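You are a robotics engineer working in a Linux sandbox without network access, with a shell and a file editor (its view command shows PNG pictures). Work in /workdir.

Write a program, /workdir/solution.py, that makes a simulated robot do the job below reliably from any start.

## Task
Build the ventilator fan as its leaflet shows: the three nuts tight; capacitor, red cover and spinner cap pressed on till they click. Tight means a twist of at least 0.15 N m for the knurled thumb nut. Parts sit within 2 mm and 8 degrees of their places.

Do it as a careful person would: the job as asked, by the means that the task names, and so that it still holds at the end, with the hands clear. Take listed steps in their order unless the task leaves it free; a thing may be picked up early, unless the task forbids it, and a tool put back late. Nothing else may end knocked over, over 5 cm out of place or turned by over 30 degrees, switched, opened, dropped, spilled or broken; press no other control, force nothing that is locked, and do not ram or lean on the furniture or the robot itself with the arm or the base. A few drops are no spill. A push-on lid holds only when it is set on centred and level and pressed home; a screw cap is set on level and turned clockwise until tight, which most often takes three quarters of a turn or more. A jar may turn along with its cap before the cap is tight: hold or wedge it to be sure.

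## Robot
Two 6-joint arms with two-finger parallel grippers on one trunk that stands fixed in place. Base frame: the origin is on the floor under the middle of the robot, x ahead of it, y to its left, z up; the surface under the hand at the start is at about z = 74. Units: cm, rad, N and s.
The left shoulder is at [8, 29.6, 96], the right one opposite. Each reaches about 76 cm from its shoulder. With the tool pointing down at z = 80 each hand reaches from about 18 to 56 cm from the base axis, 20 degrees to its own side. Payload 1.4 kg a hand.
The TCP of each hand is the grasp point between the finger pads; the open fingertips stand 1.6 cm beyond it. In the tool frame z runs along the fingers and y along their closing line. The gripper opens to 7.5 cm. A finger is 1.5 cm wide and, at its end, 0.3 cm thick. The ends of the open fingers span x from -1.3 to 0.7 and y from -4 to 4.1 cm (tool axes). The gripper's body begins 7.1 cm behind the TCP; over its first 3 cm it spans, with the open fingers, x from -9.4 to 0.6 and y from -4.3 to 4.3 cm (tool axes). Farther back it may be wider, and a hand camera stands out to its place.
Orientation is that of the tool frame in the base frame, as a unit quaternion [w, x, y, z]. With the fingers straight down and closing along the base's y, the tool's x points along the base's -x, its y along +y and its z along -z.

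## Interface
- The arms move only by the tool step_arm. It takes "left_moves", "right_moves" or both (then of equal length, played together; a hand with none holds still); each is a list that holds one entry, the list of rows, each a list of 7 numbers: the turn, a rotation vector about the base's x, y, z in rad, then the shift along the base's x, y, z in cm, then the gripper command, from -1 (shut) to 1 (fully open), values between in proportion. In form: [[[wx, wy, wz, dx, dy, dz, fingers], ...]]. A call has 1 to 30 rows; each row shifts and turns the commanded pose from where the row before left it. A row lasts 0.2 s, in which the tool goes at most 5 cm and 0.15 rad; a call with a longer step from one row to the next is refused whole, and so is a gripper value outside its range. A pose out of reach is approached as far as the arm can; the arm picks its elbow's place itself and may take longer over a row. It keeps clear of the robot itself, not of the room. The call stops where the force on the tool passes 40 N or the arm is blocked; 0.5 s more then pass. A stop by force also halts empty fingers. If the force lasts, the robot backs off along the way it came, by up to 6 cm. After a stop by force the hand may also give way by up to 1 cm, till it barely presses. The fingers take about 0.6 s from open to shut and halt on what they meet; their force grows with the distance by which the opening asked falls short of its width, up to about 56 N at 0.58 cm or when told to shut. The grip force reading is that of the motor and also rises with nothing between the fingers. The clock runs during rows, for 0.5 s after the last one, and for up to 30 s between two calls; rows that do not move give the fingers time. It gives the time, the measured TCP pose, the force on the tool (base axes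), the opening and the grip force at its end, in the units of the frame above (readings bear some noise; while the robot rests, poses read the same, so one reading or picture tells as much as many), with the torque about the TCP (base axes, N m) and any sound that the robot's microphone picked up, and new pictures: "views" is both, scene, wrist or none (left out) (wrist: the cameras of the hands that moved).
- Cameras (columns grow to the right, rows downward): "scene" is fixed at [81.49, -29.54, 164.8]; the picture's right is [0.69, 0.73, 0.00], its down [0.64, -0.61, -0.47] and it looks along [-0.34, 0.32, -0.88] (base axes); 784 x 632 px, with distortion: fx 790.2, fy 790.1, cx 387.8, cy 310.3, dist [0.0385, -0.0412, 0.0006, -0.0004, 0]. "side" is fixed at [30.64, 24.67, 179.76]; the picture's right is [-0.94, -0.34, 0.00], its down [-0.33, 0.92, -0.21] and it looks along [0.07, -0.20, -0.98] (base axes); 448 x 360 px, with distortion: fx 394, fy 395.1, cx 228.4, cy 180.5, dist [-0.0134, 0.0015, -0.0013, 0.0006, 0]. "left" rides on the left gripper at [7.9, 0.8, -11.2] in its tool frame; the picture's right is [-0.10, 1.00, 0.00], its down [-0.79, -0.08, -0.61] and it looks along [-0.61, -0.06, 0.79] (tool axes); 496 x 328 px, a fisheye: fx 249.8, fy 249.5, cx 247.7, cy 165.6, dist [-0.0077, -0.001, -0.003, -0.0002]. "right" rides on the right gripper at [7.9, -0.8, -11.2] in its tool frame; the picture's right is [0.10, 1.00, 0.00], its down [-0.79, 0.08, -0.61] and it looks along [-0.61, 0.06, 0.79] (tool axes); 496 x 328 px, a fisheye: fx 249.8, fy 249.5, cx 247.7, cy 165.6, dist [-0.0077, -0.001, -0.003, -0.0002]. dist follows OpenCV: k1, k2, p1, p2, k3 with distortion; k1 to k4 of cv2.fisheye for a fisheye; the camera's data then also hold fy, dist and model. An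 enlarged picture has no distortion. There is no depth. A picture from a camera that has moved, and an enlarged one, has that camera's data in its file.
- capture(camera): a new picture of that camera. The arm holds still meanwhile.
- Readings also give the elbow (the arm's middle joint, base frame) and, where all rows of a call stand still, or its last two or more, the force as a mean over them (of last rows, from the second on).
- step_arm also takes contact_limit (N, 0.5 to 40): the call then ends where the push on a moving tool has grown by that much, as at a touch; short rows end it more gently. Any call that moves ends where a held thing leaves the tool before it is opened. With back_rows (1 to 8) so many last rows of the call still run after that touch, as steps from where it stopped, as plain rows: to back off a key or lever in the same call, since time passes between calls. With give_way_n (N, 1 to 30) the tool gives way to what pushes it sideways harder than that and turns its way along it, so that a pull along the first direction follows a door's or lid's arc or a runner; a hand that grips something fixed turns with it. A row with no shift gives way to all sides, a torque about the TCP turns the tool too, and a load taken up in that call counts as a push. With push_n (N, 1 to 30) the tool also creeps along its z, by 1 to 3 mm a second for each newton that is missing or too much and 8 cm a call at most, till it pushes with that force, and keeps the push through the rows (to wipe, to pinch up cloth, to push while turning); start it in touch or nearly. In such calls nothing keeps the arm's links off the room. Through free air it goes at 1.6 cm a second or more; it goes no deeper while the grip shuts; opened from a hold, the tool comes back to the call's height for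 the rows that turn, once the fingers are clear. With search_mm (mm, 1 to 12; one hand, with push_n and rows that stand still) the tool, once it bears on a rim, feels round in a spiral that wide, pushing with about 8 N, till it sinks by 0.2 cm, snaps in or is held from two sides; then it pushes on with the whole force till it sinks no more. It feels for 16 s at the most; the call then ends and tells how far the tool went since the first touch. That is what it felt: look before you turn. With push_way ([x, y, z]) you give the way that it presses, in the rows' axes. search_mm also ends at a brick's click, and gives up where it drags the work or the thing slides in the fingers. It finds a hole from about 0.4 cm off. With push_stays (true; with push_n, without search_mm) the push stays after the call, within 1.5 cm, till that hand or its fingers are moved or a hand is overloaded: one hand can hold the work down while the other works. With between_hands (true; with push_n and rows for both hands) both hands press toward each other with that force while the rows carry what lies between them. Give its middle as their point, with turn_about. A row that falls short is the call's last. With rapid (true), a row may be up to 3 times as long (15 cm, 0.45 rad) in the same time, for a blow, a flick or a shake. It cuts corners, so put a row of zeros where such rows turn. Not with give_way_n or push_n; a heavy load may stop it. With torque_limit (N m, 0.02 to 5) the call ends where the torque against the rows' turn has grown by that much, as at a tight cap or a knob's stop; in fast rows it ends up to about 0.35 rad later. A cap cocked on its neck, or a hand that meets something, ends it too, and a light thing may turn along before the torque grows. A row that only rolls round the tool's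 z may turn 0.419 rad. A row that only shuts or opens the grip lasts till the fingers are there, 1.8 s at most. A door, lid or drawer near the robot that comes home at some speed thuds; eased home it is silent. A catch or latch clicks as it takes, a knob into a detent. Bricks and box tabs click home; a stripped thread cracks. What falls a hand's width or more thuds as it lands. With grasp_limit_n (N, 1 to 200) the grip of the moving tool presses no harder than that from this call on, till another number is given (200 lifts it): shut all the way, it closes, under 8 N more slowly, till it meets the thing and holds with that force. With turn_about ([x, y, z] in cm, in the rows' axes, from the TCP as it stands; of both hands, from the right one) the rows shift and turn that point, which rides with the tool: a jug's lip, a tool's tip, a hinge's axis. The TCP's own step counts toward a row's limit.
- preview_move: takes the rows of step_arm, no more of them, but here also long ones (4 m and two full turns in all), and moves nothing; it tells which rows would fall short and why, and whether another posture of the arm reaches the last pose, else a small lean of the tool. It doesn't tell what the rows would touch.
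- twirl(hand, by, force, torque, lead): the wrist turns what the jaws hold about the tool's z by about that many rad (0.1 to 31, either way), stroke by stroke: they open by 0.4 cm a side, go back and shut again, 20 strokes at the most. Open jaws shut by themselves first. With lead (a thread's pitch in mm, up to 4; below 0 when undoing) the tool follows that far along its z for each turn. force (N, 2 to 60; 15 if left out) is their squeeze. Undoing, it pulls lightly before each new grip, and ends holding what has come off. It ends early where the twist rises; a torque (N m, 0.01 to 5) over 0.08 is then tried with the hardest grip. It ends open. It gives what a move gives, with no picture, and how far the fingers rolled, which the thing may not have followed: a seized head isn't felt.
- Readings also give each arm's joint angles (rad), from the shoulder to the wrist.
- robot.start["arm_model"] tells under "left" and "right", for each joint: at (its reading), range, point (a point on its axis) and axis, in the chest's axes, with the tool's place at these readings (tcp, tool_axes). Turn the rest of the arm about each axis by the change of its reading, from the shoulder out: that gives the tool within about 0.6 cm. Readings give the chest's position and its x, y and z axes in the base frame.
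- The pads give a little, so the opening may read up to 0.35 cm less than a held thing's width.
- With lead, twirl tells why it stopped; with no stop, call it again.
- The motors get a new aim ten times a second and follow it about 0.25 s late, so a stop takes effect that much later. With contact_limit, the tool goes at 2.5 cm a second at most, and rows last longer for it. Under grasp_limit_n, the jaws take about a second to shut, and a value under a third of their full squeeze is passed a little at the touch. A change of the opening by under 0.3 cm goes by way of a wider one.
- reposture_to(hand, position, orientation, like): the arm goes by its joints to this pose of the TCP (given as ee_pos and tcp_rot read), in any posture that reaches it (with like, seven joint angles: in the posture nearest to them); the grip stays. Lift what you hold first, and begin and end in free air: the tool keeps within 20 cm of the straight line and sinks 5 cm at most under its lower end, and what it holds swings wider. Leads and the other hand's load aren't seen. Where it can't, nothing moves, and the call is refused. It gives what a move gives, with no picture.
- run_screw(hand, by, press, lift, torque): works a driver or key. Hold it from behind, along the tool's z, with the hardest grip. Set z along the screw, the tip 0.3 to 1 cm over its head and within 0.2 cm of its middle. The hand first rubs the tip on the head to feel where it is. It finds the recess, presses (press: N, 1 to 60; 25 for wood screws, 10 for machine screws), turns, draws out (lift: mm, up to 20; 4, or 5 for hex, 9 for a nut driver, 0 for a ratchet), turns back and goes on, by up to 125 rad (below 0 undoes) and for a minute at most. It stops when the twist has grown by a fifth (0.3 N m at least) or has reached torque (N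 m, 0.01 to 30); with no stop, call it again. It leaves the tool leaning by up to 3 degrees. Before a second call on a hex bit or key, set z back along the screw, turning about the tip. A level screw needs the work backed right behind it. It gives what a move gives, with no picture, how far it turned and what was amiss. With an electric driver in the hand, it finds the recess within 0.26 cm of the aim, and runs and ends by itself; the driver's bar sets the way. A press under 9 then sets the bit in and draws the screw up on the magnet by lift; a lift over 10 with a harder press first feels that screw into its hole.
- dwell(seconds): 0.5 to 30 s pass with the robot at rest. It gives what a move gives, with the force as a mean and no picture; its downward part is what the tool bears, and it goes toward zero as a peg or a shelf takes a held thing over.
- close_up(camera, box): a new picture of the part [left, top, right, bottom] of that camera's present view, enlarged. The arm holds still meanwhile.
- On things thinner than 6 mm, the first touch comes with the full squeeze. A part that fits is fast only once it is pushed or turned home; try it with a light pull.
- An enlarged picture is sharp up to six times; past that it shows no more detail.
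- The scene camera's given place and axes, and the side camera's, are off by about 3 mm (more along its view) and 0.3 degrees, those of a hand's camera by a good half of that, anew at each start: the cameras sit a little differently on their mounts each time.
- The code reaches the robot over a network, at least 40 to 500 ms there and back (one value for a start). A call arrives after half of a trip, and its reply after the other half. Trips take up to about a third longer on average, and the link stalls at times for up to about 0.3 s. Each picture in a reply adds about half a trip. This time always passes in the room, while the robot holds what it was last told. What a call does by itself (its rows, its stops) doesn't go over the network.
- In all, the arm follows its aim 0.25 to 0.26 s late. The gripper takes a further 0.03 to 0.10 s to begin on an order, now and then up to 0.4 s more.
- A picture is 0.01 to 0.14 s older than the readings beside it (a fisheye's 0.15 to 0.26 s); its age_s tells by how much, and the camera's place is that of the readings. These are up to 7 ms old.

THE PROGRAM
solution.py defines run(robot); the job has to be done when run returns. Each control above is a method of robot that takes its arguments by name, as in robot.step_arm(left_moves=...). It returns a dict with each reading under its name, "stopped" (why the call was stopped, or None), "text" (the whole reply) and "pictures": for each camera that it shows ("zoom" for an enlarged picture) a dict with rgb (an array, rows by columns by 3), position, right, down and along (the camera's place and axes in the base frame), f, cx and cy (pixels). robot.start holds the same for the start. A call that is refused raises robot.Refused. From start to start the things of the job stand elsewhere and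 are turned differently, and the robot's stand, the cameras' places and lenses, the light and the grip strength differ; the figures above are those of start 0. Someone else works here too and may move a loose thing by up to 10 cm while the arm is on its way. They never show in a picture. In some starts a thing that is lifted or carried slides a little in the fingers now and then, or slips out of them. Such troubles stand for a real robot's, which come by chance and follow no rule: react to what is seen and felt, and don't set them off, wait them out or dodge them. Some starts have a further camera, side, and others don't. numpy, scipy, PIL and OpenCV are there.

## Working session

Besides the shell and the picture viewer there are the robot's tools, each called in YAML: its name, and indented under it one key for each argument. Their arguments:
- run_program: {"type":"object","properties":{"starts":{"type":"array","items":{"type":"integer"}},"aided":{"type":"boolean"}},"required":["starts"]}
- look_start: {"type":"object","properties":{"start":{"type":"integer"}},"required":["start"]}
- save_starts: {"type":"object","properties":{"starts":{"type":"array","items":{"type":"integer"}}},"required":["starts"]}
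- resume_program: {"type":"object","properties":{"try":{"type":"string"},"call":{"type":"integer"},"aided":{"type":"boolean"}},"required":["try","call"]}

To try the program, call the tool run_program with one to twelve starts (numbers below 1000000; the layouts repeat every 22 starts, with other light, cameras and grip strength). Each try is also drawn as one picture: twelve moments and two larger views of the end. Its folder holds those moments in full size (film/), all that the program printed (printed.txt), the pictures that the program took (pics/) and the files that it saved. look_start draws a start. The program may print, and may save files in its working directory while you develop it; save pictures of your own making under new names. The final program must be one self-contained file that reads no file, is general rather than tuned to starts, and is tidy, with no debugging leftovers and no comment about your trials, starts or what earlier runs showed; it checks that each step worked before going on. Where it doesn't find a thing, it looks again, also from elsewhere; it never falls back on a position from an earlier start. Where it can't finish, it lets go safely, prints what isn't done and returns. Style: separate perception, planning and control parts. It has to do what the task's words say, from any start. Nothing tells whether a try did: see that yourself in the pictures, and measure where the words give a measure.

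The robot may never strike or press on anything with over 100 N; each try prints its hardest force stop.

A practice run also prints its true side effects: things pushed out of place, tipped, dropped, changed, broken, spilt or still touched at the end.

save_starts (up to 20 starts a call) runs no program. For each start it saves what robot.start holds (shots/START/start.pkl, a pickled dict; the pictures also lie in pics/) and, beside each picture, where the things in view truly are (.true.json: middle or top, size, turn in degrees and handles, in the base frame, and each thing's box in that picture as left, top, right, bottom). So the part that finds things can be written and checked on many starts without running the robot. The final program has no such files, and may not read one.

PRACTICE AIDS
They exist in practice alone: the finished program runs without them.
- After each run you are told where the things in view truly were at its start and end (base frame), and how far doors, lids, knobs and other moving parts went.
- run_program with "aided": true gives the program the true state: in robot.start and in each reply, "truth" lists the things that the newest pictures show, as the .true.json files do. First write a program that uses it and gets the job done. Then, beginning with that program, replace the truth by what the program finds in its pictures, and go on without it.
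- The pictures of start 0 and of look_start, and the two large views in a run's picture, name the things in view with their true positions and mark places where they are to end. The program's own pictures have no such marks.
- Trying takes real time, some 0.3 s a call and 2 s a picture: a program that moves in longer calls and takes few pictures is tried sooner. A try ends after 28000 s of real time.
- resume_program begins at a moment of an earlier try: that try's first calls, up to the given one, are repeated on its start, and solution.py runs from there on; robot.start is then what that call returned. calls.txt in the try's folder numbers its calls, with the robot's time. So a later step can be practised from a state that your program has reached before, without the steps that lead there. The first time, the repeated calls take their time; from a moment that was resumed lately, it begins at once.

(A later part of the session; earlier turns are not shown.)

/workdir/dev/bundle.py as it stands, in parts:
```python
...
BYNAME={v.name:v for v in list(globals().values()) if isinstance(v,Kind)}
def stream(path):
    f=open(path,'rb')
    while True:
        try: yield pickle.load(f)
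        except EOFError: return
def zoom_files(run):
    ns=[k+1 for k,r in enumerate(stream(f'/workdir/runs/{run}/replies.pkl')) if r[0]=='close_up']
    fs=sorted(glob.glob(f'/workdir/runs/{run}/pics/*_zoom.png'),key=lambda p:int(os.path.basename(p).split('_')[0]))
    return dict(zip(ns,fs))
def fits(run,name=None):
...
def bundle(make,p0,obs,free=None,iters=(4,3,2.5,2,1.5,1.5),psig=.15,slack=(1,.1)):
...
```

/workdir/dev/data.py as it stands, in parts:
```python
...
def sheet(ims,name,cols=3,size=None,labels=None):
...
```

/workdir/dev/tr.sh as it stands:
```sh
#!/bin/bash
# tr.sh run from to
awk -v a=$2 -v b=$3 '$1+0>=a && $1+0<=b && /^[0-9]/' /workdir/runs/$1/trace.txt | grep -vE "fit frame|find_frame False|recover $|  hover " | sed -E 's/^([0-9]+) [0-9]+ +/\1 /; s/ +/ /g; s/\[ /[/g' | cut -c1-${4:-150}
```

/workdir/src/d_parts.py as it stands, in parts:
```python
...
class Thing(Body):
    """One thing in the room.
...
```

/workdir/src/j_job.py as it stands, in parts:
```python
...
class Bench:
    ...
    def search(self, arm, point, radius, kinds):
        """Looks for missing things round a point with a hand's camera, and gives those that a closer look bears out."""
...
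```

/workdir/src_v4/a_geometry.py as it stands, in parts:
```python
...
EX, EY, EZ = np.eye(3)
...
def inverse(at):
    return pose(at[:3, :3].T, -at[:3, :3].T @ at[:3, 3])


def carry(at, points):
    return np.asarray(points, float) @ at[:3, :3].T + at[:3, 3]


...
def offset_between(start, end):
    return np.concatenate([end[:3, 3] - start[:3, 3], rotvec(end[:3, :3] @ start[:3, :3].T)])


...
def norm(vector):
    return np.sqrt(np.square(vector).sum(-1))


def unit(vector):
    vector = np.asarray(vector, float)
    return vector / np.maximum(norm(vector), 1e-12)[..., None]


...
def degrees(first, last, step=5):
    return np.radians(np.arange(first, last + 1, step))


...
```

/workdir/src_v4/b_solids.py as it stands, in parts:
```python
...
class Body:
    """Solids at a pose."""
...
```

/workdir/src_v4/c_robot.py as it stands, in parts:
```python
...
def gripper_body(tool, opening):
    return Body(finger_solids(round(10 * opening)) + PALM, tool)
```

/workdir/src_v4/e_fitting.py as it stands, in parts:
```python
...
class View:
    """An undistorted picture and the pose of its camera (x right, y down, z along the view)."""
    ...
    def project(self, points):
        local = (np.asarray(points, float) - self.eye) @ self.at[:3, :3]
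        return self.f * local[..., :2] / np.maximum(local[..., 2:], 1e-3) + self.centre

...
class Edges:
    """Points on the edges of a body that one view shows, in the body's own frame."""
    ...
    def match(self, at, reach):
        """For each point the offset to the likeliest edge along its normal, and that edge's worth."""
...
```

```bash
cd /workdir && cat dev/lib.py dev/data.py | head -70; cat > dev/ov.py <<'E'
# ov.py cols start:n,n ... : pictures with the fitted (green) and prior (red) edges
import sys;exec(open('/workdir/dev/bundle.py').read())
ims=[];labs=[]
for a in sys.argv[2:]:
    st,ns=a.split(':');run=[r for r in sorted(os.listdir('/workdir/runs')) if r.endswith('_start'+st)][-1];files=zoom_files(run)
    E=list(stream(f'/workdir/runs/{run}/fits.pkl'))
    for n in map(int,ns.split(',')):
        for e in [e for e in E if e['n']==n and e['name']][-2:]:
            rgb=cv2.imread(files[n])[...,::-1].copy();v=View(dict(rgb=rgb,f=e['f'],cx=e['c'][0],cy=e['c'][1]),e['cam'])
            oth=[Thing(BYNAME[k],a_) if isinstance(k,str) else gripper_body(a_,k/10) for k,a_ in e['others'] if k is not None]
            for at,col in ((e['prior'],(255,0,0)),(e['at'],(0,255,0))):
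                ed=Edges(v,Body(BYNAME[e['name'][0]].solids,at),oth)
                for p in v.project(carry(at,ed.points)): cv2.circle(rgb,tuple(int(round(x)) for x in p),2,col,-1)
            ims.append(rgb);labs.append('%s:%d %.2f'%(st,n,e['score']))
cols=int(sys.argv[1]);sheet(ims,'see',cols,1280//cols,labs)
E
python dev/ov.py 4 224:105,107,113,115 220:$(grep -A8 "take Fitting . carrier" runs/016_start220/trace.txt | grep "fit fuse" | cut -d' ' -f1 | tr '\n' ',' | sed 's/,$//')
```

```text
import glob,sys
sys.path.insert(0,'/workdir/dev')
for _f in sorted(glob.glob('/workdir/src/*.py')): exec(compile(open(_f).read(),_f,'exec'))
from data import *
import json,time,os
np.set_printoptions(precision=2,suppress=True,linewidth=170,legacy='1.25')
KINDS={'frame':FRAME,'tube':TUBE,'bearing':BEARING,'stator':STATOR,'rotor':ROTOR,'spacer':SPACER,'shield':SHIELD,'collar':COLLAR,'propeller':PROPELLER,'carrier':FUSE,'nut':NUT}
def true_things(tr):
    return [Thing(KINDS[t['name'].split()[-1]],upright(*t['centre'][:2],t['foot_top_z'][0],np.radians(t['yaw']))) for t in tr if t['name'].split()[-1] in KINDS]
def shot(st): return json.load(open(f'/workdir/shots/{st%22}/pics/000_scene.true.json'))['things']
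def draw(view,bodies,others=(),crop=True,up=2):
    im=cv2.resize(view.rgb,None,fx=up,fy=up,interpolation=cv2.INTER_CUBIC) if up!=1 else view.rgb.copy();allp=[]
    for b in bodies:
        e=Edges(view,b,others);_,px,_=e.in_picture(b.at);allp.append(px)
        for p,w in zip(px,e.weights): cv2.circle(im,tuple(np.round(((p+.5)*up-.5)*16).astype(int).tolist()),12,(0,255,0) if w>.6 else (255,0,255),-1,cv2.LINE_AA,4)
    px=np.vstack(allp) if allp else []
    if crop and len(px):
        c=(px.min(0)+px.max(0))/2*up;h=((px.max(0)-px.min(0)).max()/2+15)*up
        im=cv2.getRectSubPix(im,(int(2*h),int(2*h)),tuple(c))
    return im
RUNS={**{k:'005_start%d'%k for k in (0,2,3,4,10,17)},**{k:'011_start%d'%k for k in (1,6,7,11,14,15,18,19)}}
def mosaic(k):
    L=load(RUNS[k]);return stitched([e for e in L if e['tag']=='full'][0]['pic'],[e['pic'] for e in L if e['tag']=='tile'])
def crop(view,point,half):
    c=view.project(point);h=int(half*view.scale(point));lo=np.clip(np.round(c).astype(int)-h,0,view.size-8);hi=np.clip(lo+2*h,0,view.size)
    return View(dict(rgb=np.ascontiguousarray(view.rgb[lo[1]:hi[1],lo[0]:hi[0]]),f=view.f,cx=view.centre[0]-lo[0],cy=view.centre[1]-lo[1]),view.at)
import pickle
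def mos(k): return View({**pickle.load(open('/workdir/dev/mos%d.pkl'%k,'rb')),'rgb':cv2.imread('/workdir/dev/mos%d.png'%k)[...,::-1].copy()})
def pic(path):
    j=json.load(open(path+'.json'));j=j.get('camera',j) if isinstance(j.get('camera'),dict) else j
    return {**j,'rgb':cv2.imread(path+'.png')[...,::-1].copy()}
def survey_mosaic(run,which=0):
    fs=sorted(glob.glob('/workdir/runs/%s/pics/*_scene.png'%run))[1:];n=int(os.path.basename(fs[which])[:3])
    return stitched(pic(fs[which][:-4]),[pic(p[:-4]) for p in [p for p in sorted(glob.glob('/workdir/runs/%s/pics/*_zoom.png'%run),key=lambda p:int(os.path.basename(p).split('_')[0])) if int(os.path.basename(p).split('_')[0])>n][:9]])
def save_mos(k,m):
    cv2.imwrite('/workdir/dev/mos%d.png'%k,m['rgb'][...,::-1]);pickle.dump({a:b for a,b in m.items() if a!='rgb'},open('/workdir/dev/mos%d.pkl'%k,'wb'))
import pickle,cv2,numpy as np
def load(run):
    L=pickle.load(open(f'/workdir/runs/{run}/log.pkl','rb'))
    for e in L:
        e['pic']['rgb']=cv2.imdecode(e['pic'].pop('png'),1)[...,::-1].copy()
    return L
def sheet(ims,name,cols=3,size=None,labels=None):
    ims=[np.ascontiguousarray(i) for i in ims]
    if size: ims=[cv2.resize(i,(size,int(size*i.shape[0]/i.shape[1])),interpolation=cv2.INTER_AREA if size<i.shape[1] else cv2.INTER_CUBIC) for i in ims]
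    H=max(i.shape[0] for i in ims);W=max(i.shape[1] for i in ims)
    rows=(len(ims)+cols-1)//cols;out=np.zeros((H*rows,W*cols,3),np.uint8)
    for k,i in enumerate(ims):
        if i.ndim==2: i=np.dstack([i]*3)
        i=i.copy()
        if labels: cv2.putText(i,str(labels[k]),(4,16),0,.5,(255,255,0),1,cv2.LINE_AA)
        out[k//cols*H:k//cols*H+i.shape[0],k%cols*W:k%cols*W+i.shape[1]]=i
    cv2.imwrite('/workdir/v/'+name+'.jpg',out[...,::-1],[1,92])
```

View /workdir/v/see.jpg

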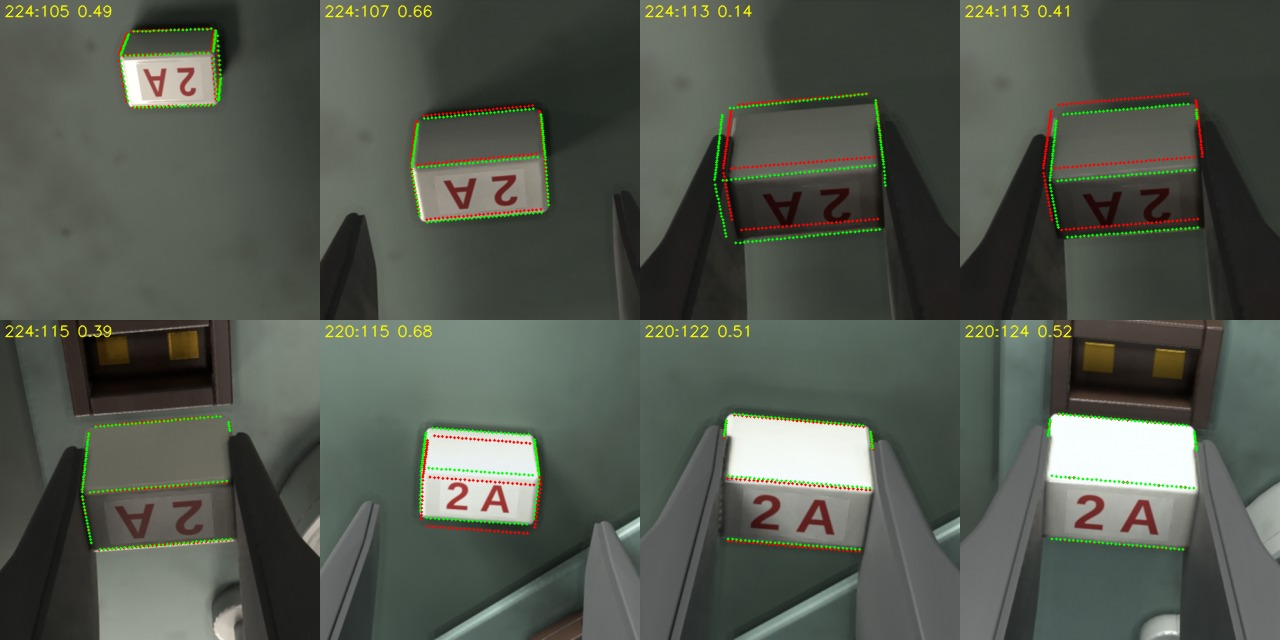

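```bash
cd /workdir && cat > dev/heldstat.py <<'E'
import sys,re;exec(open('/workdir/dev/bundle.py').read())
import collections
S=collections.defaultdict(list)
for run in sorted(r for r in os.listdir('runs') if r.startswith(sys.argv[1])):
    L=open(f'runs/{run}/trace.txt').read().split('\n');E=list(stream(f'runs/{run}/fits.pkl'))
    for l in L:
        m=re.match(r'(\d+) \d+ +held',l)
        if not m: continue
        es=[e for e in E if e['n']==int(m[1]) and e['name']]
        if not es: continue
        e=es[-1] if es[-1]['score']>1.25*es[0]['score'] else es[0];k=BYNAME[e['name'][0]]
        tool=e['others'][0][1];a=carry(e['prior'],k.middle);b=carry(e['at'],k.middle);ray=unit(a-e['cam'][:3,3]);perp=unit(np.cross(tool[:3,1],ray))
        S[k.name].append([(b-a)@ray,(b-a)@perp,(b-a)@tool[:3,1],e['score'],len(es)])
for k,v in S.items():
    v=np.array(v);print('%-14s n%2d'%(k,len(v)),'mean',v.mean(0)[:4],'sd',v.std(0)[:3],'max',np.abs(v).max(0)[:3],'wide',(v[:,4]>1).sum())
E
python dev/heldstat.py 016
```

```text
bearing        n26 mean [ 0.03 -0.05  0.01  0.42] sd [0.06 0.11 0.03] max [0.14 0.32 0.1 ] wide 2
frame          n11 mean [-0.04 -0.04  0.01  0.45] sd [0.06 0.09 0.04] max [0.14 0.17 0.09] wide 0
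capacitor      n19 mean [ 0.01 -0.03  0.01  0.46] sd [0.11 0.09 0.03] max [0.33 0.27 0.1 ] wide 1
fuse carrier   n21 mean [ 0.02 -0.03  0.01  0.47] sd [0.15 0.09 0.03] max [0.57 0.17 0.09] wide 2
red cover      n15 mean [-0.07 -0.05  0.01  0.58] sd [0.11 0.08 0.02] max [0.3  0.21 0.07] wide 0
tube           n44 mean [ 0.01 -0.04  0.01  0.42] sd [0.04 0.08 0.03] max [0.12 0.26 0.11] wide 8
stator         n10 mean [ 0.02 -0.08  0.01  0.4 ] sd [0.06 0.08 0.02] max [0.11 0.21 0.06] wide 1
rotor          n 9 mean [0.06 0.06 0.02 0.41] sd [0.27 0.26 0.02] max [0.83 0.78 0.08] wide 1
nylon spacer   n11 mean [ 0.18 -0.02  0.    0.33] sd [0.21 0.08 0.  ] max [0.6  0.15 0.01] wide 8
end shield     n11 mean [ 0.03 -0.02 -0.01  0.46] sd [0.07 0.1  0.02] max [0.22 0.18 0.04] wide 1
nut            n29 mean [-0.01 -0.05  0.    0.35] sd [0.08 0.08 0.03] max [0.37 0.26 0.12] wide 16
collar         n11 mean [0.08 0.   0.   0.45] sd [0.07 0.06 0.02] max [0.14 0.12 0.04] wide 0
propeller      n16 mean [-0.   -0.04 -0.03  0.44] sd [0.02 0.08 0.02] max [0.04 0.21 0.08] wide 2
spinner cap    n12 mean [ 0.01 -0.07  0.    0.43] sd [0.14 0.09 0.  ] max [0.22 0.28 0.01] wide 3
```

```bash
cd /workdir && cat src/g_finding.py
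```

```text
# ======================================================================================
# Perception: finding things anywhere in a picture
# ======================================================================================

WORKPLACE = np.array([[17.0, -49.0], [82.0, 52.0]])

# For each material its brightness, redness and blueness against the table's, and how far they vary.
# Some have a second look: in glare, where they mirror the board, or from near by.
GLARE = (0.9, 0.06, 0.06), (0.2, 0.09, 0.09)
PALETTE = {
    "table": [((0.0, 0.005, 0.0), (0.2, 0.03, 0.03))],
    "plate": [((0.22, 0.0, 0.03), (0.3, 0.035, 0.03))],
    "wood": [((0.1, 0.36, -0.33), (0.35, 0.07, 0.09)), ((0.2, 0.27, -0.21), (0.35, 0.04, 0.04))],
    "grey": [((0.45, 0.1, 0.05), (0.35, 0.03, 0.035)), GLARE],
    "steel": [((0.05, 0.11, 0.03), (0.5, 0.04, 0.05)), ((0.1, 0.2, -0.05), (0.3, 0.04, 0.05)), GLARE],
    "white": [((0.65, 0.12, 0.02), (0.33, 0.045, 0.055)), GLARE],
    "black": [((-0.9, 0.1, 0.03), (0.3, 0.08, 0.08)), ((-0.65, 0.3, -0.13), (0.22, 0.07, 0.08))],
    "brown": [((-0.45, 0.3, -0.04), (0.35, 0.08, 0.08))],
    "red": [((-0.15, 1.05, 0.03), (0.4, 0.33, 0.09))],
    "copper": [((-0.15, 0.62, -0.45), (0.4, 0.13, 0.17))],
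    "orange": [((-0.05, 0.66, -0.68), (0.4, 0.1, 0.18))],
    "brass": [((-0.2, 0.3, -0.77), (0.4, 0.07, 0.17))],
    "teal": [((0.12, -0.62, 0.13), (0.35, 0.18, 0.06))],
}


def stitched(whole, tiles, zoom=2.7):
    """One enlarged picture from tiles, each brought to the exposure of the whole picture."""
    size = tuple(int(zoom * side) for side in whole["rgb"].shape[1::-1])
    result = {**whole, "rgb": np.zeros((size[1], size[0], 3), np.uint8)}
    result.update({key: zoom * whole[key] for key in ("f", "cx", "cy")})
    for tile in tiles:
        def mapping(target):
            scale = target["f"] / tile["f"]
            return np.array([[scale, 0, target["cx"] - scale * tile["cx"]],
                             [0, scale, target["cy"] - scale * tile["cy"]]])
        same = cv2.warpAffine(whole["rgb"], mapping(whole), tile["rgb"].shape[1::-1], flags=cv2.WARP_INVERSE_MAP)
        pair = np.array([image[::6, ::6].reshape(-1, 3) for image in (same, tile["rgb"])], float)
        pair = pair[:, ((pair > 25) & (pair < 235)).all((0, 2))]
        gain = np.median(pair[0] / pair[1], 0) if pair.size else np.ones(3)
        cv2.warpAffine(cv2.transform(tile["rgb"], np.diag(gain)), mapping(result), size, result["rgb"],
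                       cv2.INTER_LINEAR, cv2.BORDER_TRANSPARENT)
    return result


def in_workplace(points):
    return ((points[..., :2] > WORKPLACE[0]) & (points[..., :2] < WORKPLACE[1])).all(-1)


def pixel_grid(low, high, count):
    return np.stack(np.meshgrid(*np.linspace(low, high, count).T), -1).reshape(-1, 2)


def attitudes(kind, tilts):
    """The turns that a thing may have at these tilts, in steps fine enough for a fit to start from."""
    stride = np.clip(0.6 / max(kind.radius, kind.height / 2), 0.1, 0.5)
    for tilt in tilts:
        if tilt % 180 == 0:
            spins, yaws = [0], np.arange(0, max(kind.period, stride), stride)
        else:
            spins, yaws = [0, np.pi / 2] if kind.period else [0], np.arange(0, 2 * np.pi, stride)
        if tilt <= 90 or not kind.two_ended:
            for spin, yaw in itertools.product(spins, yaws):
                yield rot(yaw * EZ) @ rot(np.radians(tilt) * EX) @ rot(spin * EZ)


class Finder:
    """Looks for things in one view: first for patches of their colour, then for their edges.

    For a hand's view, hand is the gripper. That camera also sees things from their shaded side.
    """

    def __init__(self, view, room, hand=None):
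        self.view, self.room, self.hiding = view, room, [hand] if hand else []
        self.latitude = np.float32([2.0, 1.2, 1.2] if hand else [1, 1, 1])
        self.scale = view.scale(view.at_height(view.size / 2, TABLE))
        self.shrink = min(1.0, 9 / self.scale)
        small = cv2.resize(view.rgb, None, fx=self.shrink, fy=self.shrink, interpolation=cv2.INTER_AREA)
        self.hues = cv2.transform(np.log(small + np.float32(12)), np.array([[1 / 3] * 3, [1, -1, 0], [0, -1, 1]]))
        self.hues -= self.table_hue()
        self.hues[..., 0] -= self.lighting()
        self.likeness = functools.cache(self._likeness)

    def sample(self, image, pixels):
        places = np.clip((pixels + 0.5) * self.shrink, 0, np.array(image.shape[1::-1]) - 1).astype(int)
        return image[places[:, 1], places[:, 0]]

    def known(self, rays):
        """Distance along each ray to the known thing that it meets first, and the colour there."""
        depth, colours = np.full(len(rays), np.inf), np.full(len(rays), "table", object)
        for body in self.room.things + self.hiding:
            distance, colour = body.cast(self.view.eye, rays)
            nearer = distance < depth
            depth[nearer], colours[nearer] = distance[nearer], colour[nearer]
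        return depth, colours

    def table_hue(self):
        pixels = pixel_grid([0, 0], self.view.size - 1, 70)
        x, y, _ = self.view.at_height(pixels, TABLE).T
        colours = self.known(self.view.rays(pixels))[1]
        table = (colours == "table") & (x > 21) & (x < 80) & (y > -45) & (y < self.room.left)
        chosen = table if table.sum() > 300 else np.isin(colours, ["table", "plate", "wood"])
        hues = self.sample(self.hues, pixels[chosen]) - [PALETTE[colour][-1][0] for colour in colours[chosen]]
        typical = np.abs(hues - np.median(hues, 0))[:, 1:].max(1)
        return np.median(hues[typical <= np.median(typical)], 0)

    def lighting(self):
        """How much brighter than elsewhere the table is round each pixel."""
        coarse = cv2.resize(self.hues, None, fx=0.125, fy=0.125, interpolation=cv2.INTER_NEAREST)
        table = np.float32((np.abs(coarse) < [0.7, 0.05, 0.04]).all(-1))
        total, weight = (cv2.GaussianBlur(image, (0, 0), 3.0) for image in (table * coarse[..., 0], table))
        return cv2.resize(total / (weight + 0.02), self.hues.shape[1::-1])

    def _likeness(self, colour):
        """From 0 to 1 for each pixel: how much it looks like a material."""
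        if colour in ("print", "blank"):
            white = cv2.morphologyEx(self.likeness("white"), cv2.MORPH_CLOSE, np.ones((5, 5)))
            ink = cv2.morphologyEx(self.hues[..., 0], cv2.MORPH_BLACKHAT, np.ones((5, 5))) > 0.12
            inked = np.minimum(6 * cv2.GaussianBlur(cv2.erode(white, np.ones((3, 3))) * ink, (0, 0), 2.0), 1)
            return white * (0.3 + 0.7 * (inked if colour == "print" else 1 - inked))
        latitude = 1 if colour in ("table", "plate") else self.latitude
        misses = np.min([np.square((self.hues - middle) / (tolerance * latitude)).sum(-1)
                         for middle, tolerance in np.float32(PALETTE[colour])], 0)
        likeness = 1 / (1 + (misses / 5) ** 3)
        return likeness if colour in ("table", "plate") else likeness * (1 - self.likeness("table"))

    def patches(self, kind, count):
        """The pixels at which the patches most like a kind's lie."""
        colour, width, height = kind.patch
        coarse = min(1.0, 8 / (width * self.scale * self.shrink))
        likeness = cv2.resize(self.likeness(colour), None, fx=coarse, fy=coarse, interpolation=cv2.INTER_AREA)
        size = width * self.scale * self.shrink * coarse
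        blobs = cv2.GaussianBlur(likeness, (0, 0), 0.33 * size) - cv2.GaussianBlur(likeness, (0, 0), 0.8 * size)
        rows, columns = np.nonzero((blobs >= cv2.dilate(blobs, np.ones((5, 5)))) & (blobs > 0.04))
        pixels = (np.stack([columns, rows], 1)[np.argsort(-blobs[rows, columns])] + 0.5) / (coarse * self.shrink) - 0.5
        pixels = pixels[in_workplace(self.view.at_height(pixels, TABLE + height))]
        return [pixel for pixel in pixels if not self.explained(pixel, kind) and self.on_table(pixel, width)][:count]

    def explained(self, pixel, kind):
        """Whether most of a patch's colour belongs to things that are known already."""
        colour, width, _ = kind.patch
        pixels = pixel_grid(pixel - 0.45 * width * self.scale, pixel + 0.45 * width * self.scale, 7)
        likeness = self.sample(self.likeness(colour), pixels)
        colours = self.known(self.view.rays(pixels))[1]
        return likeness @ np.isin(colours, ["table", "wood", "plate", "brown"]) < 0.4 * likeness.sum()

    def on_table(self, pixel, width):
        """Whether a patch has the table or the board round it, as the leaflet's drawings have not."""
        angles = np.linspace(0, 2 * np.pi, 40)[:, None]
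        ring = pixel + (0.6 * width + 1.5) * self.scale * np.hstack([np.cos(angles), np.sin(angles)])
        grounds = [self.sample(self.likeness(colour), ring) for colour in ("table", "wood", "plate")]
        return np.max(grounds, 0).mean() > 0.25

    def colour_score(self, thing):
        """From 0 to 1: how well the picture shows the colours that a thing would have."""
        corners = self.view.project(thing.outline())
        pixels = pixel_grid(corners.min(0), corners.max(0), 22)
        pixels = pixels[self.view.shows(pixels)]
        rays = self.view.rays(pixels)
        depth, colours = thing.cast(self.view.eye, rays)
        colours[depth >= self.known(rays)[0]] = ""
        shown = [(self.sample(self.likeness(colour), pixels[colours == colour])) for colour in set(colours) - {""}]
        return sum(v.mean() * len(v) ** 0.5 for v in shown) / (sum(len(v) ** 0.5 for v in shown) + 1e-9)

    def starts(self, kind, pixel, turn):
        """The poses with this turn in which a thing would rest with its patch at a pixel."""
        patch, foot = turn[:, 2] * kind.patch[2], (kind.outline @ turn[2]).min()
        for level in {self.room.support(self.view.at_height(pixel, TABLE + z)) for z in (0, 2, 4)}:
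            yield pose(turn, self.view.at_height(pixel, level - foot + patch[2]) - patch)

    def steadiness(self, thing):
        """From 0 to 1: how likely a thing is to lie so. It needs something under it, and room."""
        corners = thing.outline()
        lowest = corners[corners[:, 2] < corners[:, 2].min() + 0.15].mean(0)
        gap = min([other.distance(np.vstack([corners, thing.middle])).min() for other in self.room.things] + [9])
        if min(abs(level - lowest[2]) for level in self.room.levels(lowest, 0.3)) > 0.45 or gap < -0.4:
            return 0.0
        if thing.tilt < 0.1:
            return 1.0
        propped = gap < 0.3 and lowest[2] < TABLE + 0.4 and thing.kind.height < 2 * thing.kind.radius
        return 0.8 if abs(thing.tilt - np.pi / 2) < 0.12 else 0.7 if propped or thing.tilt > 3.04 else 0.5

    def best_pose(self, kind, pixel, tilts):
        """The likeliest pose of a thing at a patch, and its merit."""
        scale = self.view.scale(self.view.at_height(pixel, TABLE))
        leeway = 0.5 + 0.15 * max(kind.patch[1], 1.5 * kind.height)
        view = self.view.around(pixel, (np.hypot(kind.radius, kind.height) + 0.5 + leeway) * scale, 360)
        reach = leeway * scale * view.f / self.view.f
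        others = [body for body in self.room.things if self.near(body, pixel, kind)] + self.hiding
        guesses = []
        for turn in attitudes(kind, tilts):
            for at in self.starts(kind, pixel, turn):
                edges = Edges(view, Body(kind.solids, at), others)
                if len(edges.points) > 8:
                    (score, shift), = edges.best_shifts(at, reach)
                    middle = carry(at, kind.middle)
                    at = shifted(at, view.at_height(view.project(middle) + shift, middle[2]) - middle)
                    guesses.append((score * edges.share ** 0.3, Thing(kind, at)))
        guesses = sorted(guesses, key=lambda guess: -guess[0])[:24]
        guesses = sorted(guesses, key=lambda guess: -guess[0] * self.colour_score(guess[1]))
        best, best_merit = None, 0.0
        for _, thing in guesses[:3 if len(tilts) == 1 else 6]:
            for radius in (8, 3):
                fit = fit_pose(view, thing, resting_spread(thing), others, radius)
                thing.at = fit.at
            merit = fit.score / kind.contrast * fit.share ** 0.3 * self.colour_score(thing) * self.steadiness(thing)
            if merit > best_merit:
                best, best_merit = thing, merit
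        return best, best_merit

    def near(self, thing, pixel, kind):
        away = thing.middle - self.view.eye
        size = sum(np.hypot(k.radius, k.height) for k in (kind, thing.kind))
        return norm(np.cross(away, self.view.rays(pixel))) < size

    def rival(self, thing):
        """The pose on the other side of the board's edge that would look the same, if there is one."""
        foot = thing.outline()[:, 2].min()
        for level in self.room.levels(thing.middle, 2):
            middle = self.view.at_height(self.view.project(thing.middle), thing.middle[2] + level - foot)
            other = Thing(thing.kind, shifted(thing.at, middle - thing.middle))
            if abs(level - foot) > 0.6 and self.steadiness(other):
                return other.at
        return None

    def find(self, wanted, tilts, least, spare):
        """Adds to the room the missing things of the wanted kinds that show with at least this merit."""
        wanted = [kind for kind in self.room.missing() if kind in wanted]
        finds = [(*self.best_pose(kind, pixel, tilts), pixel) for kind in dict.fromkeys(wanted)
                 for pixel in self.patches(kind, wanted.count(kind) + spare)]
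        for thing, merit, pixel in sorted(finds, key=lambda find: -find[1]):
            if merit < least or thing.kind not in wanted or self.room.is_ruled_out(thing):
                continue
            if not self.explained(pixel, thing.kind) and self.steadiness(thing):
                wanted.remove(thing.kind)
                thing.rival = self.rival(thing) if thing.kind.radius < 4 else None
                unclear = merit < 0.25 or thing.tilt > 0.1 or thing.kind in (CAP, ROTOR) or thing.rival is not None
                thing.doubtful = unclear and thing.kind is not BOARD
                self.room.things.append(thing)

    def find_surroundings(self):
        """The wall runs along the board's left. The leaflet stands behind the board and to its right."""
        board, = self.room.of_kind(BOARD)
        at = shifted(upright(*board.at[:2, 3], TABLE), (21, -24, 0))
        view = self.view.around(self.view.project(carry(at, LEAFLET.middle)), 45 * self.scale, 500)
        fit = search_pose(view, Body(LEAFLET.solids, at), spread_of([2.5, 3.5, 0.05], [0.002, 0.002, 0.03]))
        self.room.things.append(Thing(LEAFLET, fit.at if fit.score > 0.2 else at))
        self.room.left = board.middle[1] + 26.3

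    def find_missing(self, kinds=tuple(KIT)):
        """Large things first, as they hide others; then clear cases before faint and slanting ones."""
        kinds = set(kinds)
        self.find(kinds & {BOARD, FRAME}, [0], 0.15, 2)
        if self.room.of_kind(BOARD) and not self.room.of_kind(LEAFLET):
            self.find_surroundings()
        parts = kinds - {BOARD, FRAME}
        self.find(parts & {PROPELLER, SHIELD, STATOR}, [0], 0.25, 2)
        if not self.hiding:
            self.find(parts - {FUSE, CAP}, [0], 0.33, 10)
        self.find(parts, [0, 90, 180], 0.18, 5 if self.hiding else 9)
        self.find(parts, [30, 60, 120, 150], 0.16, 1)


def frame_in_scene(view, frame, error):
    """The pose at which the scene camera shows the frame, if that is about so far from where it is thought."""
    view = view.around(view.project(frame.middle), (14 + 3 * error) * view.scale(frame.middle), 500)
    spread = spread_of([error, error, 0.05], [0.002, 0.002, 0.04])
    solids = [Body(part.solids, part.at) for part in frame.fitted if error < 2]
    fits = [search_pose(view, Body(frame.solids, frame.at @ upright(0, 0, 0, yaw)), spread, solids)
            for yaw in ([0] if error < 2 else degrees(-60, 60, 6))]
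    fit = max(fits, key=lambda fit: fit.score)
    return fit.at if fit.score > 0.15 else None
```

```bash
cd /workdir && cat > dev/slidestat.py <<'E'
import sys,re;exec(open('/workdir/dev/bundle.py').read())
import collections
S=collections.defaultdict(list)
for run in sorted(r for r in os.listdir('runs') if r.startswith(sys.argv[1])):
    L=open(f'runs/{run}/trace.txt').read();held={int(x) for x in re.findall(r'(?m)^(\d+) \d+ +held',L)};E=list(stream(f'runs/{run}/fits.pkl'))
    for n in sorted({e['n'] for e in E}):
        es=[e for e in E if e['n']==n and e['name'] and e['others'] and isinstance(e['others'][0][0],int)]
        if not es: continue
        e=es[0];tool=e['others'][0][1];sp=tool[:3,:3].T@e['spread'][3:,3:]@tool[:3,:3]
        if not(abs(sp[1,1]-.0036)<1e-5 and abs(sp[0,0]-1e-4)<1e-6): continue
        e=es[-1] if es[-1]['score']>1.25*es[0]['score'] else es[0];k=BYNAME[e['name'][0]]
        p=carry(inverse(e['prior'])@tool,EZ);a=carry(e['prior'],p);b=carry(e['at'],p);d=(b-a)@tool[:3,:3];r=np.degrees(offset_between(e['prior'],e['at'])[3:]@tool[:3,:3])
        ray=unit(a-e['cam'][:3,3]);perp=unit(np.cross(tool[:3,1],ray))
        if n not in held: S[k.name].append([(b-a)@ray,(b-a)@perp,r[1]])
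        if (norm(d)>.2 or abs(r[1])>3) and n not in held or norm(d)>.35 or abs(r[1])>5: print(run[-3:],n,'take' if n in held else '    ','%-13s'%k.name,'s%.2f'%e['score'],'d',d,'ray %.2f perp %.2f'%((b-a)@ray,(b-a)@perp),'r%.1f'%r[1])
for k,v in S.items():
    v=np.array(v);print('%-14s n%2d'%(k,len(v)),'mean',v.mean(0),'sd',v.std(0))
E
python dev/slidestat.py 016
```

```text
220 318 take nylon spacer  s0.32 d [-0.22  0.    0.36] ray 0.42 perp 0.01 r-0.2
220 320      nylon spacer  s0.37 d [ 0.14 -0.   -0.22] ray -0.26 perp 0.00 r-0.9
221 68 take nut           s0.40 d [ 0.17  0.02 -0.34] ray -0.38 perp -0.04 r-0.4
221 428 take rotor         s0.37 d [0.23 0.08 1.12] ray 0.81 perp 0.79 r0.3
222 94      capacitor     s0.18 d [ 0.26 -0.   -0.61] ray -0.65 perp -0.12 r2.3
222 432 take nylon spacer  s0.28 d [-0.39  0.    0.48] ray 0.61 perp -0.07 r0.8
222 434      nylon spacer  s0.37 d [ 0.15 -0.   -0.24] ray -0.28 perp 0.00 r1.2
224 113 take fuse carrier  s0.41 d [-0.45  0.    0.4 ] ray 0.58 perp -0.16 r2.1
231 200      fuse carrier  s0.37 d [-0.42 -0.    0.68] ray 0.80 perp 0.02 r5.5
231 224      fuse carrier  s0.33 d [-0.16 -0.    0.23] ray 0.28 perp -0.01 r-4.1
231 246      fuse carrier  s0.43 d [-0.17 -0.    0.33] ray 0.37 perp 0.04 r-0.6
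231 276      fuse carrier  s0.49 d [-0.16 -0.    0.21] ray 0.27 perp -0.02 r2.2
231 365      tube          s0.31 d [-0.08 -0.02 -0.01] ray 0.03 perp -0.07 r-3.2
232 135 take capacitor     s0.23 d [ 0.4   0.   -0.15] ray -0.34 perp 0.26 r-0.5
232 137      capacitor     s0.22 d [ 0.26  0.   -0.26] ray -0.36 perp 0.07 r1.2
232 394 take nylon spacer  s0.30 d [-0.27  0.    0.3 ] ray 0.39 perp -0.06 r1.6
232 501      end shield    s0.30 d [-0.03  0.   -0.01] ray 0.01 perp -0.03 r7.0
bearing        n27 mean [ 0.02 -0.   -0.12] sd [0.06 0.01 0.54]
frame          n11 mean [-0.    0.    0.02] sd [0.01 0.01 0.12]
capacitor      n24 mean [-0.01 -0.01  0.21] sd [0.16 0.03 0.7 ]
fuse carrier   n31 mean [0.08 0.   0.22] sd [0.16 0.02 1.54]
red cover      n19 mean [-0.01 -0.01  0.22] sd [0.04 0.02 0.85]
tube           n45 mean [ 0.02 -0.   -0.  ] sd [0.03 0.01 0.56]
stator         n12 mean [-0.01 -0.   -0.13] sd [0.05 0.01 0.18]
rotor          n11 mean [-0.01 -0.01  0.02] sd [0.04 0.04 0.53]
nylon spacer   n12 mean [-0.02  0.    0.06] sd [0.11 0.   0.57]
end shield     n22 mean [0.01 0.01 0.75] sd [0.03 0.04 1.61]
nut            n34 mean [ 0.02 -0.    0.33] sd [0.03 0.01 0.74]
collar         n11 mean [0.07 0.   0.69] sd [0.06 0.01 1.03]
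propeller      n17 mean [ 0.   -0.   -0.09] sd [0.02 0.01 0.37]
spinner cap    n12 mean [ 0.01 -0.    0.32] sd [0.05 0.01 0.85]
```

```bash
cd /workdir && python - <<'E'
import re,glob,collections,numpy as np
S=collections.defaultdict(list)
for f in sorted(glob.glob('runs/016*/trace.txt')):
    L=open(f).read().split('\n')
    for k,l in enumerate(L):
        if 'misfit ->' in l:
            m=re.search(r'fit ([a-z ]+) s([\d.]+) sh([\d.]+)',L[k-1]);v=l.split('->')[1].split()
            S[m[1]].append('%s%s(%s)'%(f[14:17]+':' if v[0]=='None' or abs(float(v[0]))>.15 or float(v[1])>.08 else '','/'.join(v),m[2]))
for k,v in S.items(): print(k,' '.join(v).replace('0.','.'))
E
a=$(grep "fit step:end shield" runs/016_start232/trace.txt | head -1 | cut -d' ' -f1); grep "DONE\|SETBACK\|time cap" runs/016_start232/trace.txt | cut -c1-70 | tr '\n' ';'; dev/tr.sh 016_start232 $a $((a+130)) 110 | grep -v "close_in\|wiggle" | head -90
```

```text
capacitor .01/.03(.49) -.03/.01(.51) .14/.02(.48) -.07/.02(.50) -.08/.01(.53) .02/.02(.52) -.03/.00(.48) .02/.02(.43) -.01/.03(.52) -.04/.01(.55) -.07/.01(.53) -.00/.02(.49)
fuse carrier -.02/.01(.67) .05/.02(.72) .06/.01(.62) .02/.02(.57) 224:.49/.04(.48) 224:.76/.09(.33) 224:.32/.12(.30) 224:.44/.07(.28) 224:.55/.05(.50) 224:.76/.08(.33) 224:.59/.10(.32) 224:.71/.12(.33) 224:-.20/.02(.40) .01/.01(.61) -.00/.02(.66) 231:.44/.06(.18) 231:.07/.09(.34) .00/.01(.75) 233:.23/.02(.59) 233:.49/.01(.24) -.09/.01(.62) .01/.01(.60) .08/.01(.71)
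red cover -.01/.01(.58) .01/.01(.58) -.05/.03(.60) .01/.04(.63) .05/.04(.63) -.03/.02(.61) -.04/.03(.61) -.09/.03(.56) .06/.03(.63) -.02/.04(.63) .01/.03(.59) .03/.05(.60)
tube .05/.01(.53) -.04/.00(.40) .12/.02(.37) -.01/.01(.49) .06/.01(.37) .02/.00(.60) -.03/.02(.43) -.11/.00(.40) -.03/.02(.38) -.12/.01(.43) .00/.00(.38) .10/.00(.39) .02/.00(.51) -.08/.01(.42) .01/.00(.61) -.04/.01(.49) .08/.00(.43) -.07/.00(.58) -.07/.01(.37) .01/.00(.43) -.06/.01(.58) -.08/.00(.41) .01/.01(.36) -.05/.00(.41) .04/.04(.41) -.01/.00(.41) .05/.01(.38) -.04/.00(.49) -.07/.04(.38) -.04/.01(.48) .03/.02(.44) -.03/.00(.52) -.00/.00(.49) -.01/.03(.39)
bearing .02/.01(.54) -.05/.02(.46) .06/.01(.49) .04/.00(.48) .03/.01(.50) -.04/.02(.52) .03/.01(.48) -.02/.01(.49) .03/.01(.55) -.06/.01(.50) -.01/.00(.56) -.04/.01(.53) -.02/.00(.49) .05/.01(.49) .03/.00(.56) .03/.01(.54) .05/.01(.49) .00/.00(.51)
stator -.04/.01(.38) -.08/.02(.35) -.08/.01(.40) .01/.01(.34) -.04/.01(.39) -.06/.02(.39) -.06/.01(.41) -.05/.00(.36) .03/.01(.35)
rotor -.04/.00(.46) .10/.01(.40) 222:.24/.01(.39) 222:-.21/.02(.32) -.04/.01(.36) 225:.19/.00(.40) -.03/.01(.44) .14/.01(.39) 231:.16/.00(.34) .08/.01(.43) -.15/.03(.40)
nylon spacer .04/.02(.57) .05/.02(.48) -.06/.02(.52) -.01/.02(.53) .08/.01(.54) .05/.03(.59) .09/.02(.53) -.02/.01(.54) .05/.02(.49)
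end shield .02/.01(.44) .04/.01(.41) .01/.00(.47) .05/.00(.45) .04/.01(.46) .03/.01(.47) -.00/.01(.46) .07/.00(.45)
collar -.01/.02(.54) -.00/.01(.52) .02/.02(.53) .06/.02(.53) -.01/.02(.55) -.06/.03(.53) .05/.01(.49) -.02/.01(.56)
propeller -.00/.00(.44) .09/.01(.47) .01/.01(.47) .12/.00(.49) .01/.00(.49) .04/.00(.46) -.02/.01(.46) .13/.00(.50)
spinner cap .15/.03(.71) .07/.01(.69) 222:None(.05) .11/.03(.72) .04/.02(.67) .02/.02(.69) .07/.02(.62)
169 337 DONE capacitor cpu 55;208 402 DONE fuse carrier cpu 58;237 452 DONE red cover cpu 58;263 496 DONE tube cpu 60;287 534 DONE tube cpu 62;312 576 DONE tube cpu 63;333 612 DONE bearing cpu 68;358 656 DONE stator cpu 69;385 703 DONE rotor cpu 71;425 770 DONE nylon spacer cpu 75;465 842 DONE bearing cpu 77;619 1122    SETBACK the end shield does not go in;638 1154   SETBACK the end shield slipped out of the fingers;677 1205 DONE end shield cpu 85;750 1375 DONE nut cpu 88;835 1576 DONE nut cpu 91;907 1752 DONE nut cpu 94;950 1817 DONE collar cpu 97;993 1888 DONE propeller cpu 99;    if r.get('t',0)>LIMIT[0]: raise RuntimeError('time cap');RuntimeError: time cap;465 fit bearing s0.54 sh0.84 d [0. 0.01 0.03] [-0.5 -0.2 0. ] chi0
465 misfit -> 0.03 0.01
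465 secure -> True
465 DONE bearing cpu 77
465 fit step:end shield
465 take Fitting R shield[59.1 -20.4 74. ] cost 1.1 tilt0 w3.2 o4.8
468 fit end shield s0.44 sh0.99 d [-0.21 0.23 -0.22] [-0. 0.1 0.4] chi2
474 fit end shield s0.45 sh0.93 d [-0.02 -0.1 0.05] [-0.4 0. 0. ] chi0
474 held w3.09 [0.08 -0.03 -0.08 0. -0.01 -0. ]
474 set_in Fitting R shield[58.3 -20.3 74.8] cost 1.1 tilt0 w3.2 o4.8
476 pass_gate 5.56 1.98
477 fit end shield s0.32 sh0.93 d [0. -0.02 -0.13] [0.9 -0.1 0. ] chi1
477 fit end shield s0.32 sh0.93 d [-0. -0.01 -0.14] [0.8 -0.1 0. ] chi0
479 fit rotor s0.38 sh0.12 d [0. -0. 0.] [-1. -0.1 -0.1] chi1
488 lower 1.98 -> True
488 h 1.87 F [-0.4, 0.4, 0.0]
488 pass_gate 1.28 0.00
492 lower 0.00 -> False
492 h 1.13 F [-0.2, -0.9, 4.8]
494 fit end shield s0.31 sh0.90 d [-0.02 0. 0.05] [0. 0.1 0.1] chi0
494 fit end shield s0.31 sh0.90 d [-0.02 0. 0.06] [-0. 0.1 0.1] chi0
499 lower 0.00 -> False
499 h 1.00 F [0.2, -0.3, -2.3]
501 fit end shield s0.30 sh0.90 d [0. -0.26 0.03] [-7. -0.1 0.1] chi4
501 fit end shield s0.30 sh0.90 d [0. -0.28 0.04] [-7.5 -0.1 0.1] chi0
509 lower 0.00 -> False
509 h 1.13 F [0.6, 0.6, 3.4]
512 fit end shield s0.32 sh0.90 d [-0.01 -0.06 -0. ] [-1.8 -0. 0.1] chi0
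512 fit end shield s0.32 sh0.91 d [-0.01 -0.06 0. ] [-1.9 -0. 0.1] chi0
522 lower 0.00 -> False
522 h 1.18 F [0.0, -0.8, 4.0]
525 fit end shield s0.31 sh0.92 d [0. -0.03 0.01] [-0.8 0. 0.1] chi0
525 fit end shield s0.32 sh0.92 d [0. -0.03 0.01] [-0.7 0.1 0.1] chi0
535 lower 0.00 -> False
535 h 1.24 F [0.6, 0.8, 4.2]
538 fit end shield s0.31 sh0.91 d [-0. -0.02 -0.02] [-0.7 -0. 0. ] chi0
538 fit end shield s0.31 sh0.91 d [-0. -0.02 -0.02] [-0.8 -0. 0. ] chi0
548 lower 0.00 -> False
548 h 1.26 F [0.3, -0.2, 5.1]
551 fit end shield s0.32 sh0.91 d [0. -0.04 -0. ] [-1.1 -0. 0. ] chi0
551 fit end shield s0.32 sh0.91 d [-0. -0.04 -0.01] [-1.1 -0.1 -0. ] chi0
560 lower 0.00 -> False
560 h 1.24 F [-0.7, -2.1, 4.3]
563 fit end shield s0.32 sh0.91 d [-0. -0.05 -0.01] [-1.3 0. 0.1] chi0
563 fit end shield s0.32 sh0.91 d [-0. -0.05 -0.01] [-1.4 0. 0.1] chi0
573 lower 0.00 -> False
573 h 1.21 F [-1.2, -0.2, 2.8]
575 fit end shield s0.32 sh0.89 d [0. -0.03 -0. ] [-0.7 0. 0. ] chi0
575 fit end shield s0.32 sh0.89 d [0. -0.04 -0. ] [-0.8 -0. 0. ] chi0
582 lower 0.00 -> False
582 h 1.22 F [-1.7, -1.3, 3.5]
585 fit end shield s0.31 sh0.92 d [0.01 0.04 -0.01] [0.8 -0.1 0.1] chi0
585 fit end shield s0.31 sh0.92 d [0.01 0.04 -0.01] [0.9 -0.1 0.1] chi0
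595 lower 0.00 -> False
595 h 1.15 F [4.7, 5.1, 4.4]
```

```bash
cd /workdir && python dev/ov.py 3 232:474,477,478,495,512; dev/tr.sh 016_start232 596 677 110 | grep -v "close_in\|wiggle\|fit end" | tail -40
```

```text
607 lower 0.00 -> False
607 h 1.21 F [-0.3, -0.8, 5.5]
619 lower 0.00 -> False
619 h 1.24 F [0.5, 0.0, 5.5]
619 SETBACK the end shield does not go in
621 put_down R [35. -18.5 74. ]
626 let_go R
629 fit step:end shield
629 take Fitting R shield[35.1 -18.7 74. ] cost 0.6 tilt0 w3.2 o4.8
637 held w3.09 [0.03 0.01 0.01 -0. -0. -0.01]
637 set_in Fitting R shield[34.9 -18.8 75.4] cost 0.6 tilt0 w3.2 o4.8
638 !! step_arm stopped in row 8 (right hand): the held thing left the tool; the commanded pose is now the mea
638 SETBACK the end shield slipped out of the fingers
638 fit step:end shield
638 survey
649 room leaflet[73.9 1.9 74. ] propeller[66.2 4.9 74. ] nut[32.6 10.7 74. ] nut[46.3 15.6 74. ] shield[35.6 -
649 take Fitting R shield[35.6 -17.2 74. ] cost 0.6 tilt0 w3.2 o4.8
658 held w3.07 [-0.08 -0.06 -0.04 0. -0. 0. ]
658 set_in Fitting R shield[35.5 -17.4 75.3] cost 0.7 tilt0 w3.2 o4.8
659 pass_gate 5.56 1.98
662 fit rotor s0.32 sh0.08 d [-0. 0. -0.] [0.4 2.8 1. ] chi5
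670 lower 1.98 -> True
670 h 1.66 F [-0.8, -0.5, -0.4]
670 pass_gate 1.28 0.00
673 lower 0.00 -> True
673 h 0.07 F [1.4, 1.7, 3.7]
673 let_go R
677 misfit -> 0.07 0.00
677 secure -> True
677 DONE end shield cpu 85
677 fit step:nut
677 take Fitting R nut[32.6 10.7 74. ] cost 0.4 tilt0 w2.2 o3.8
```

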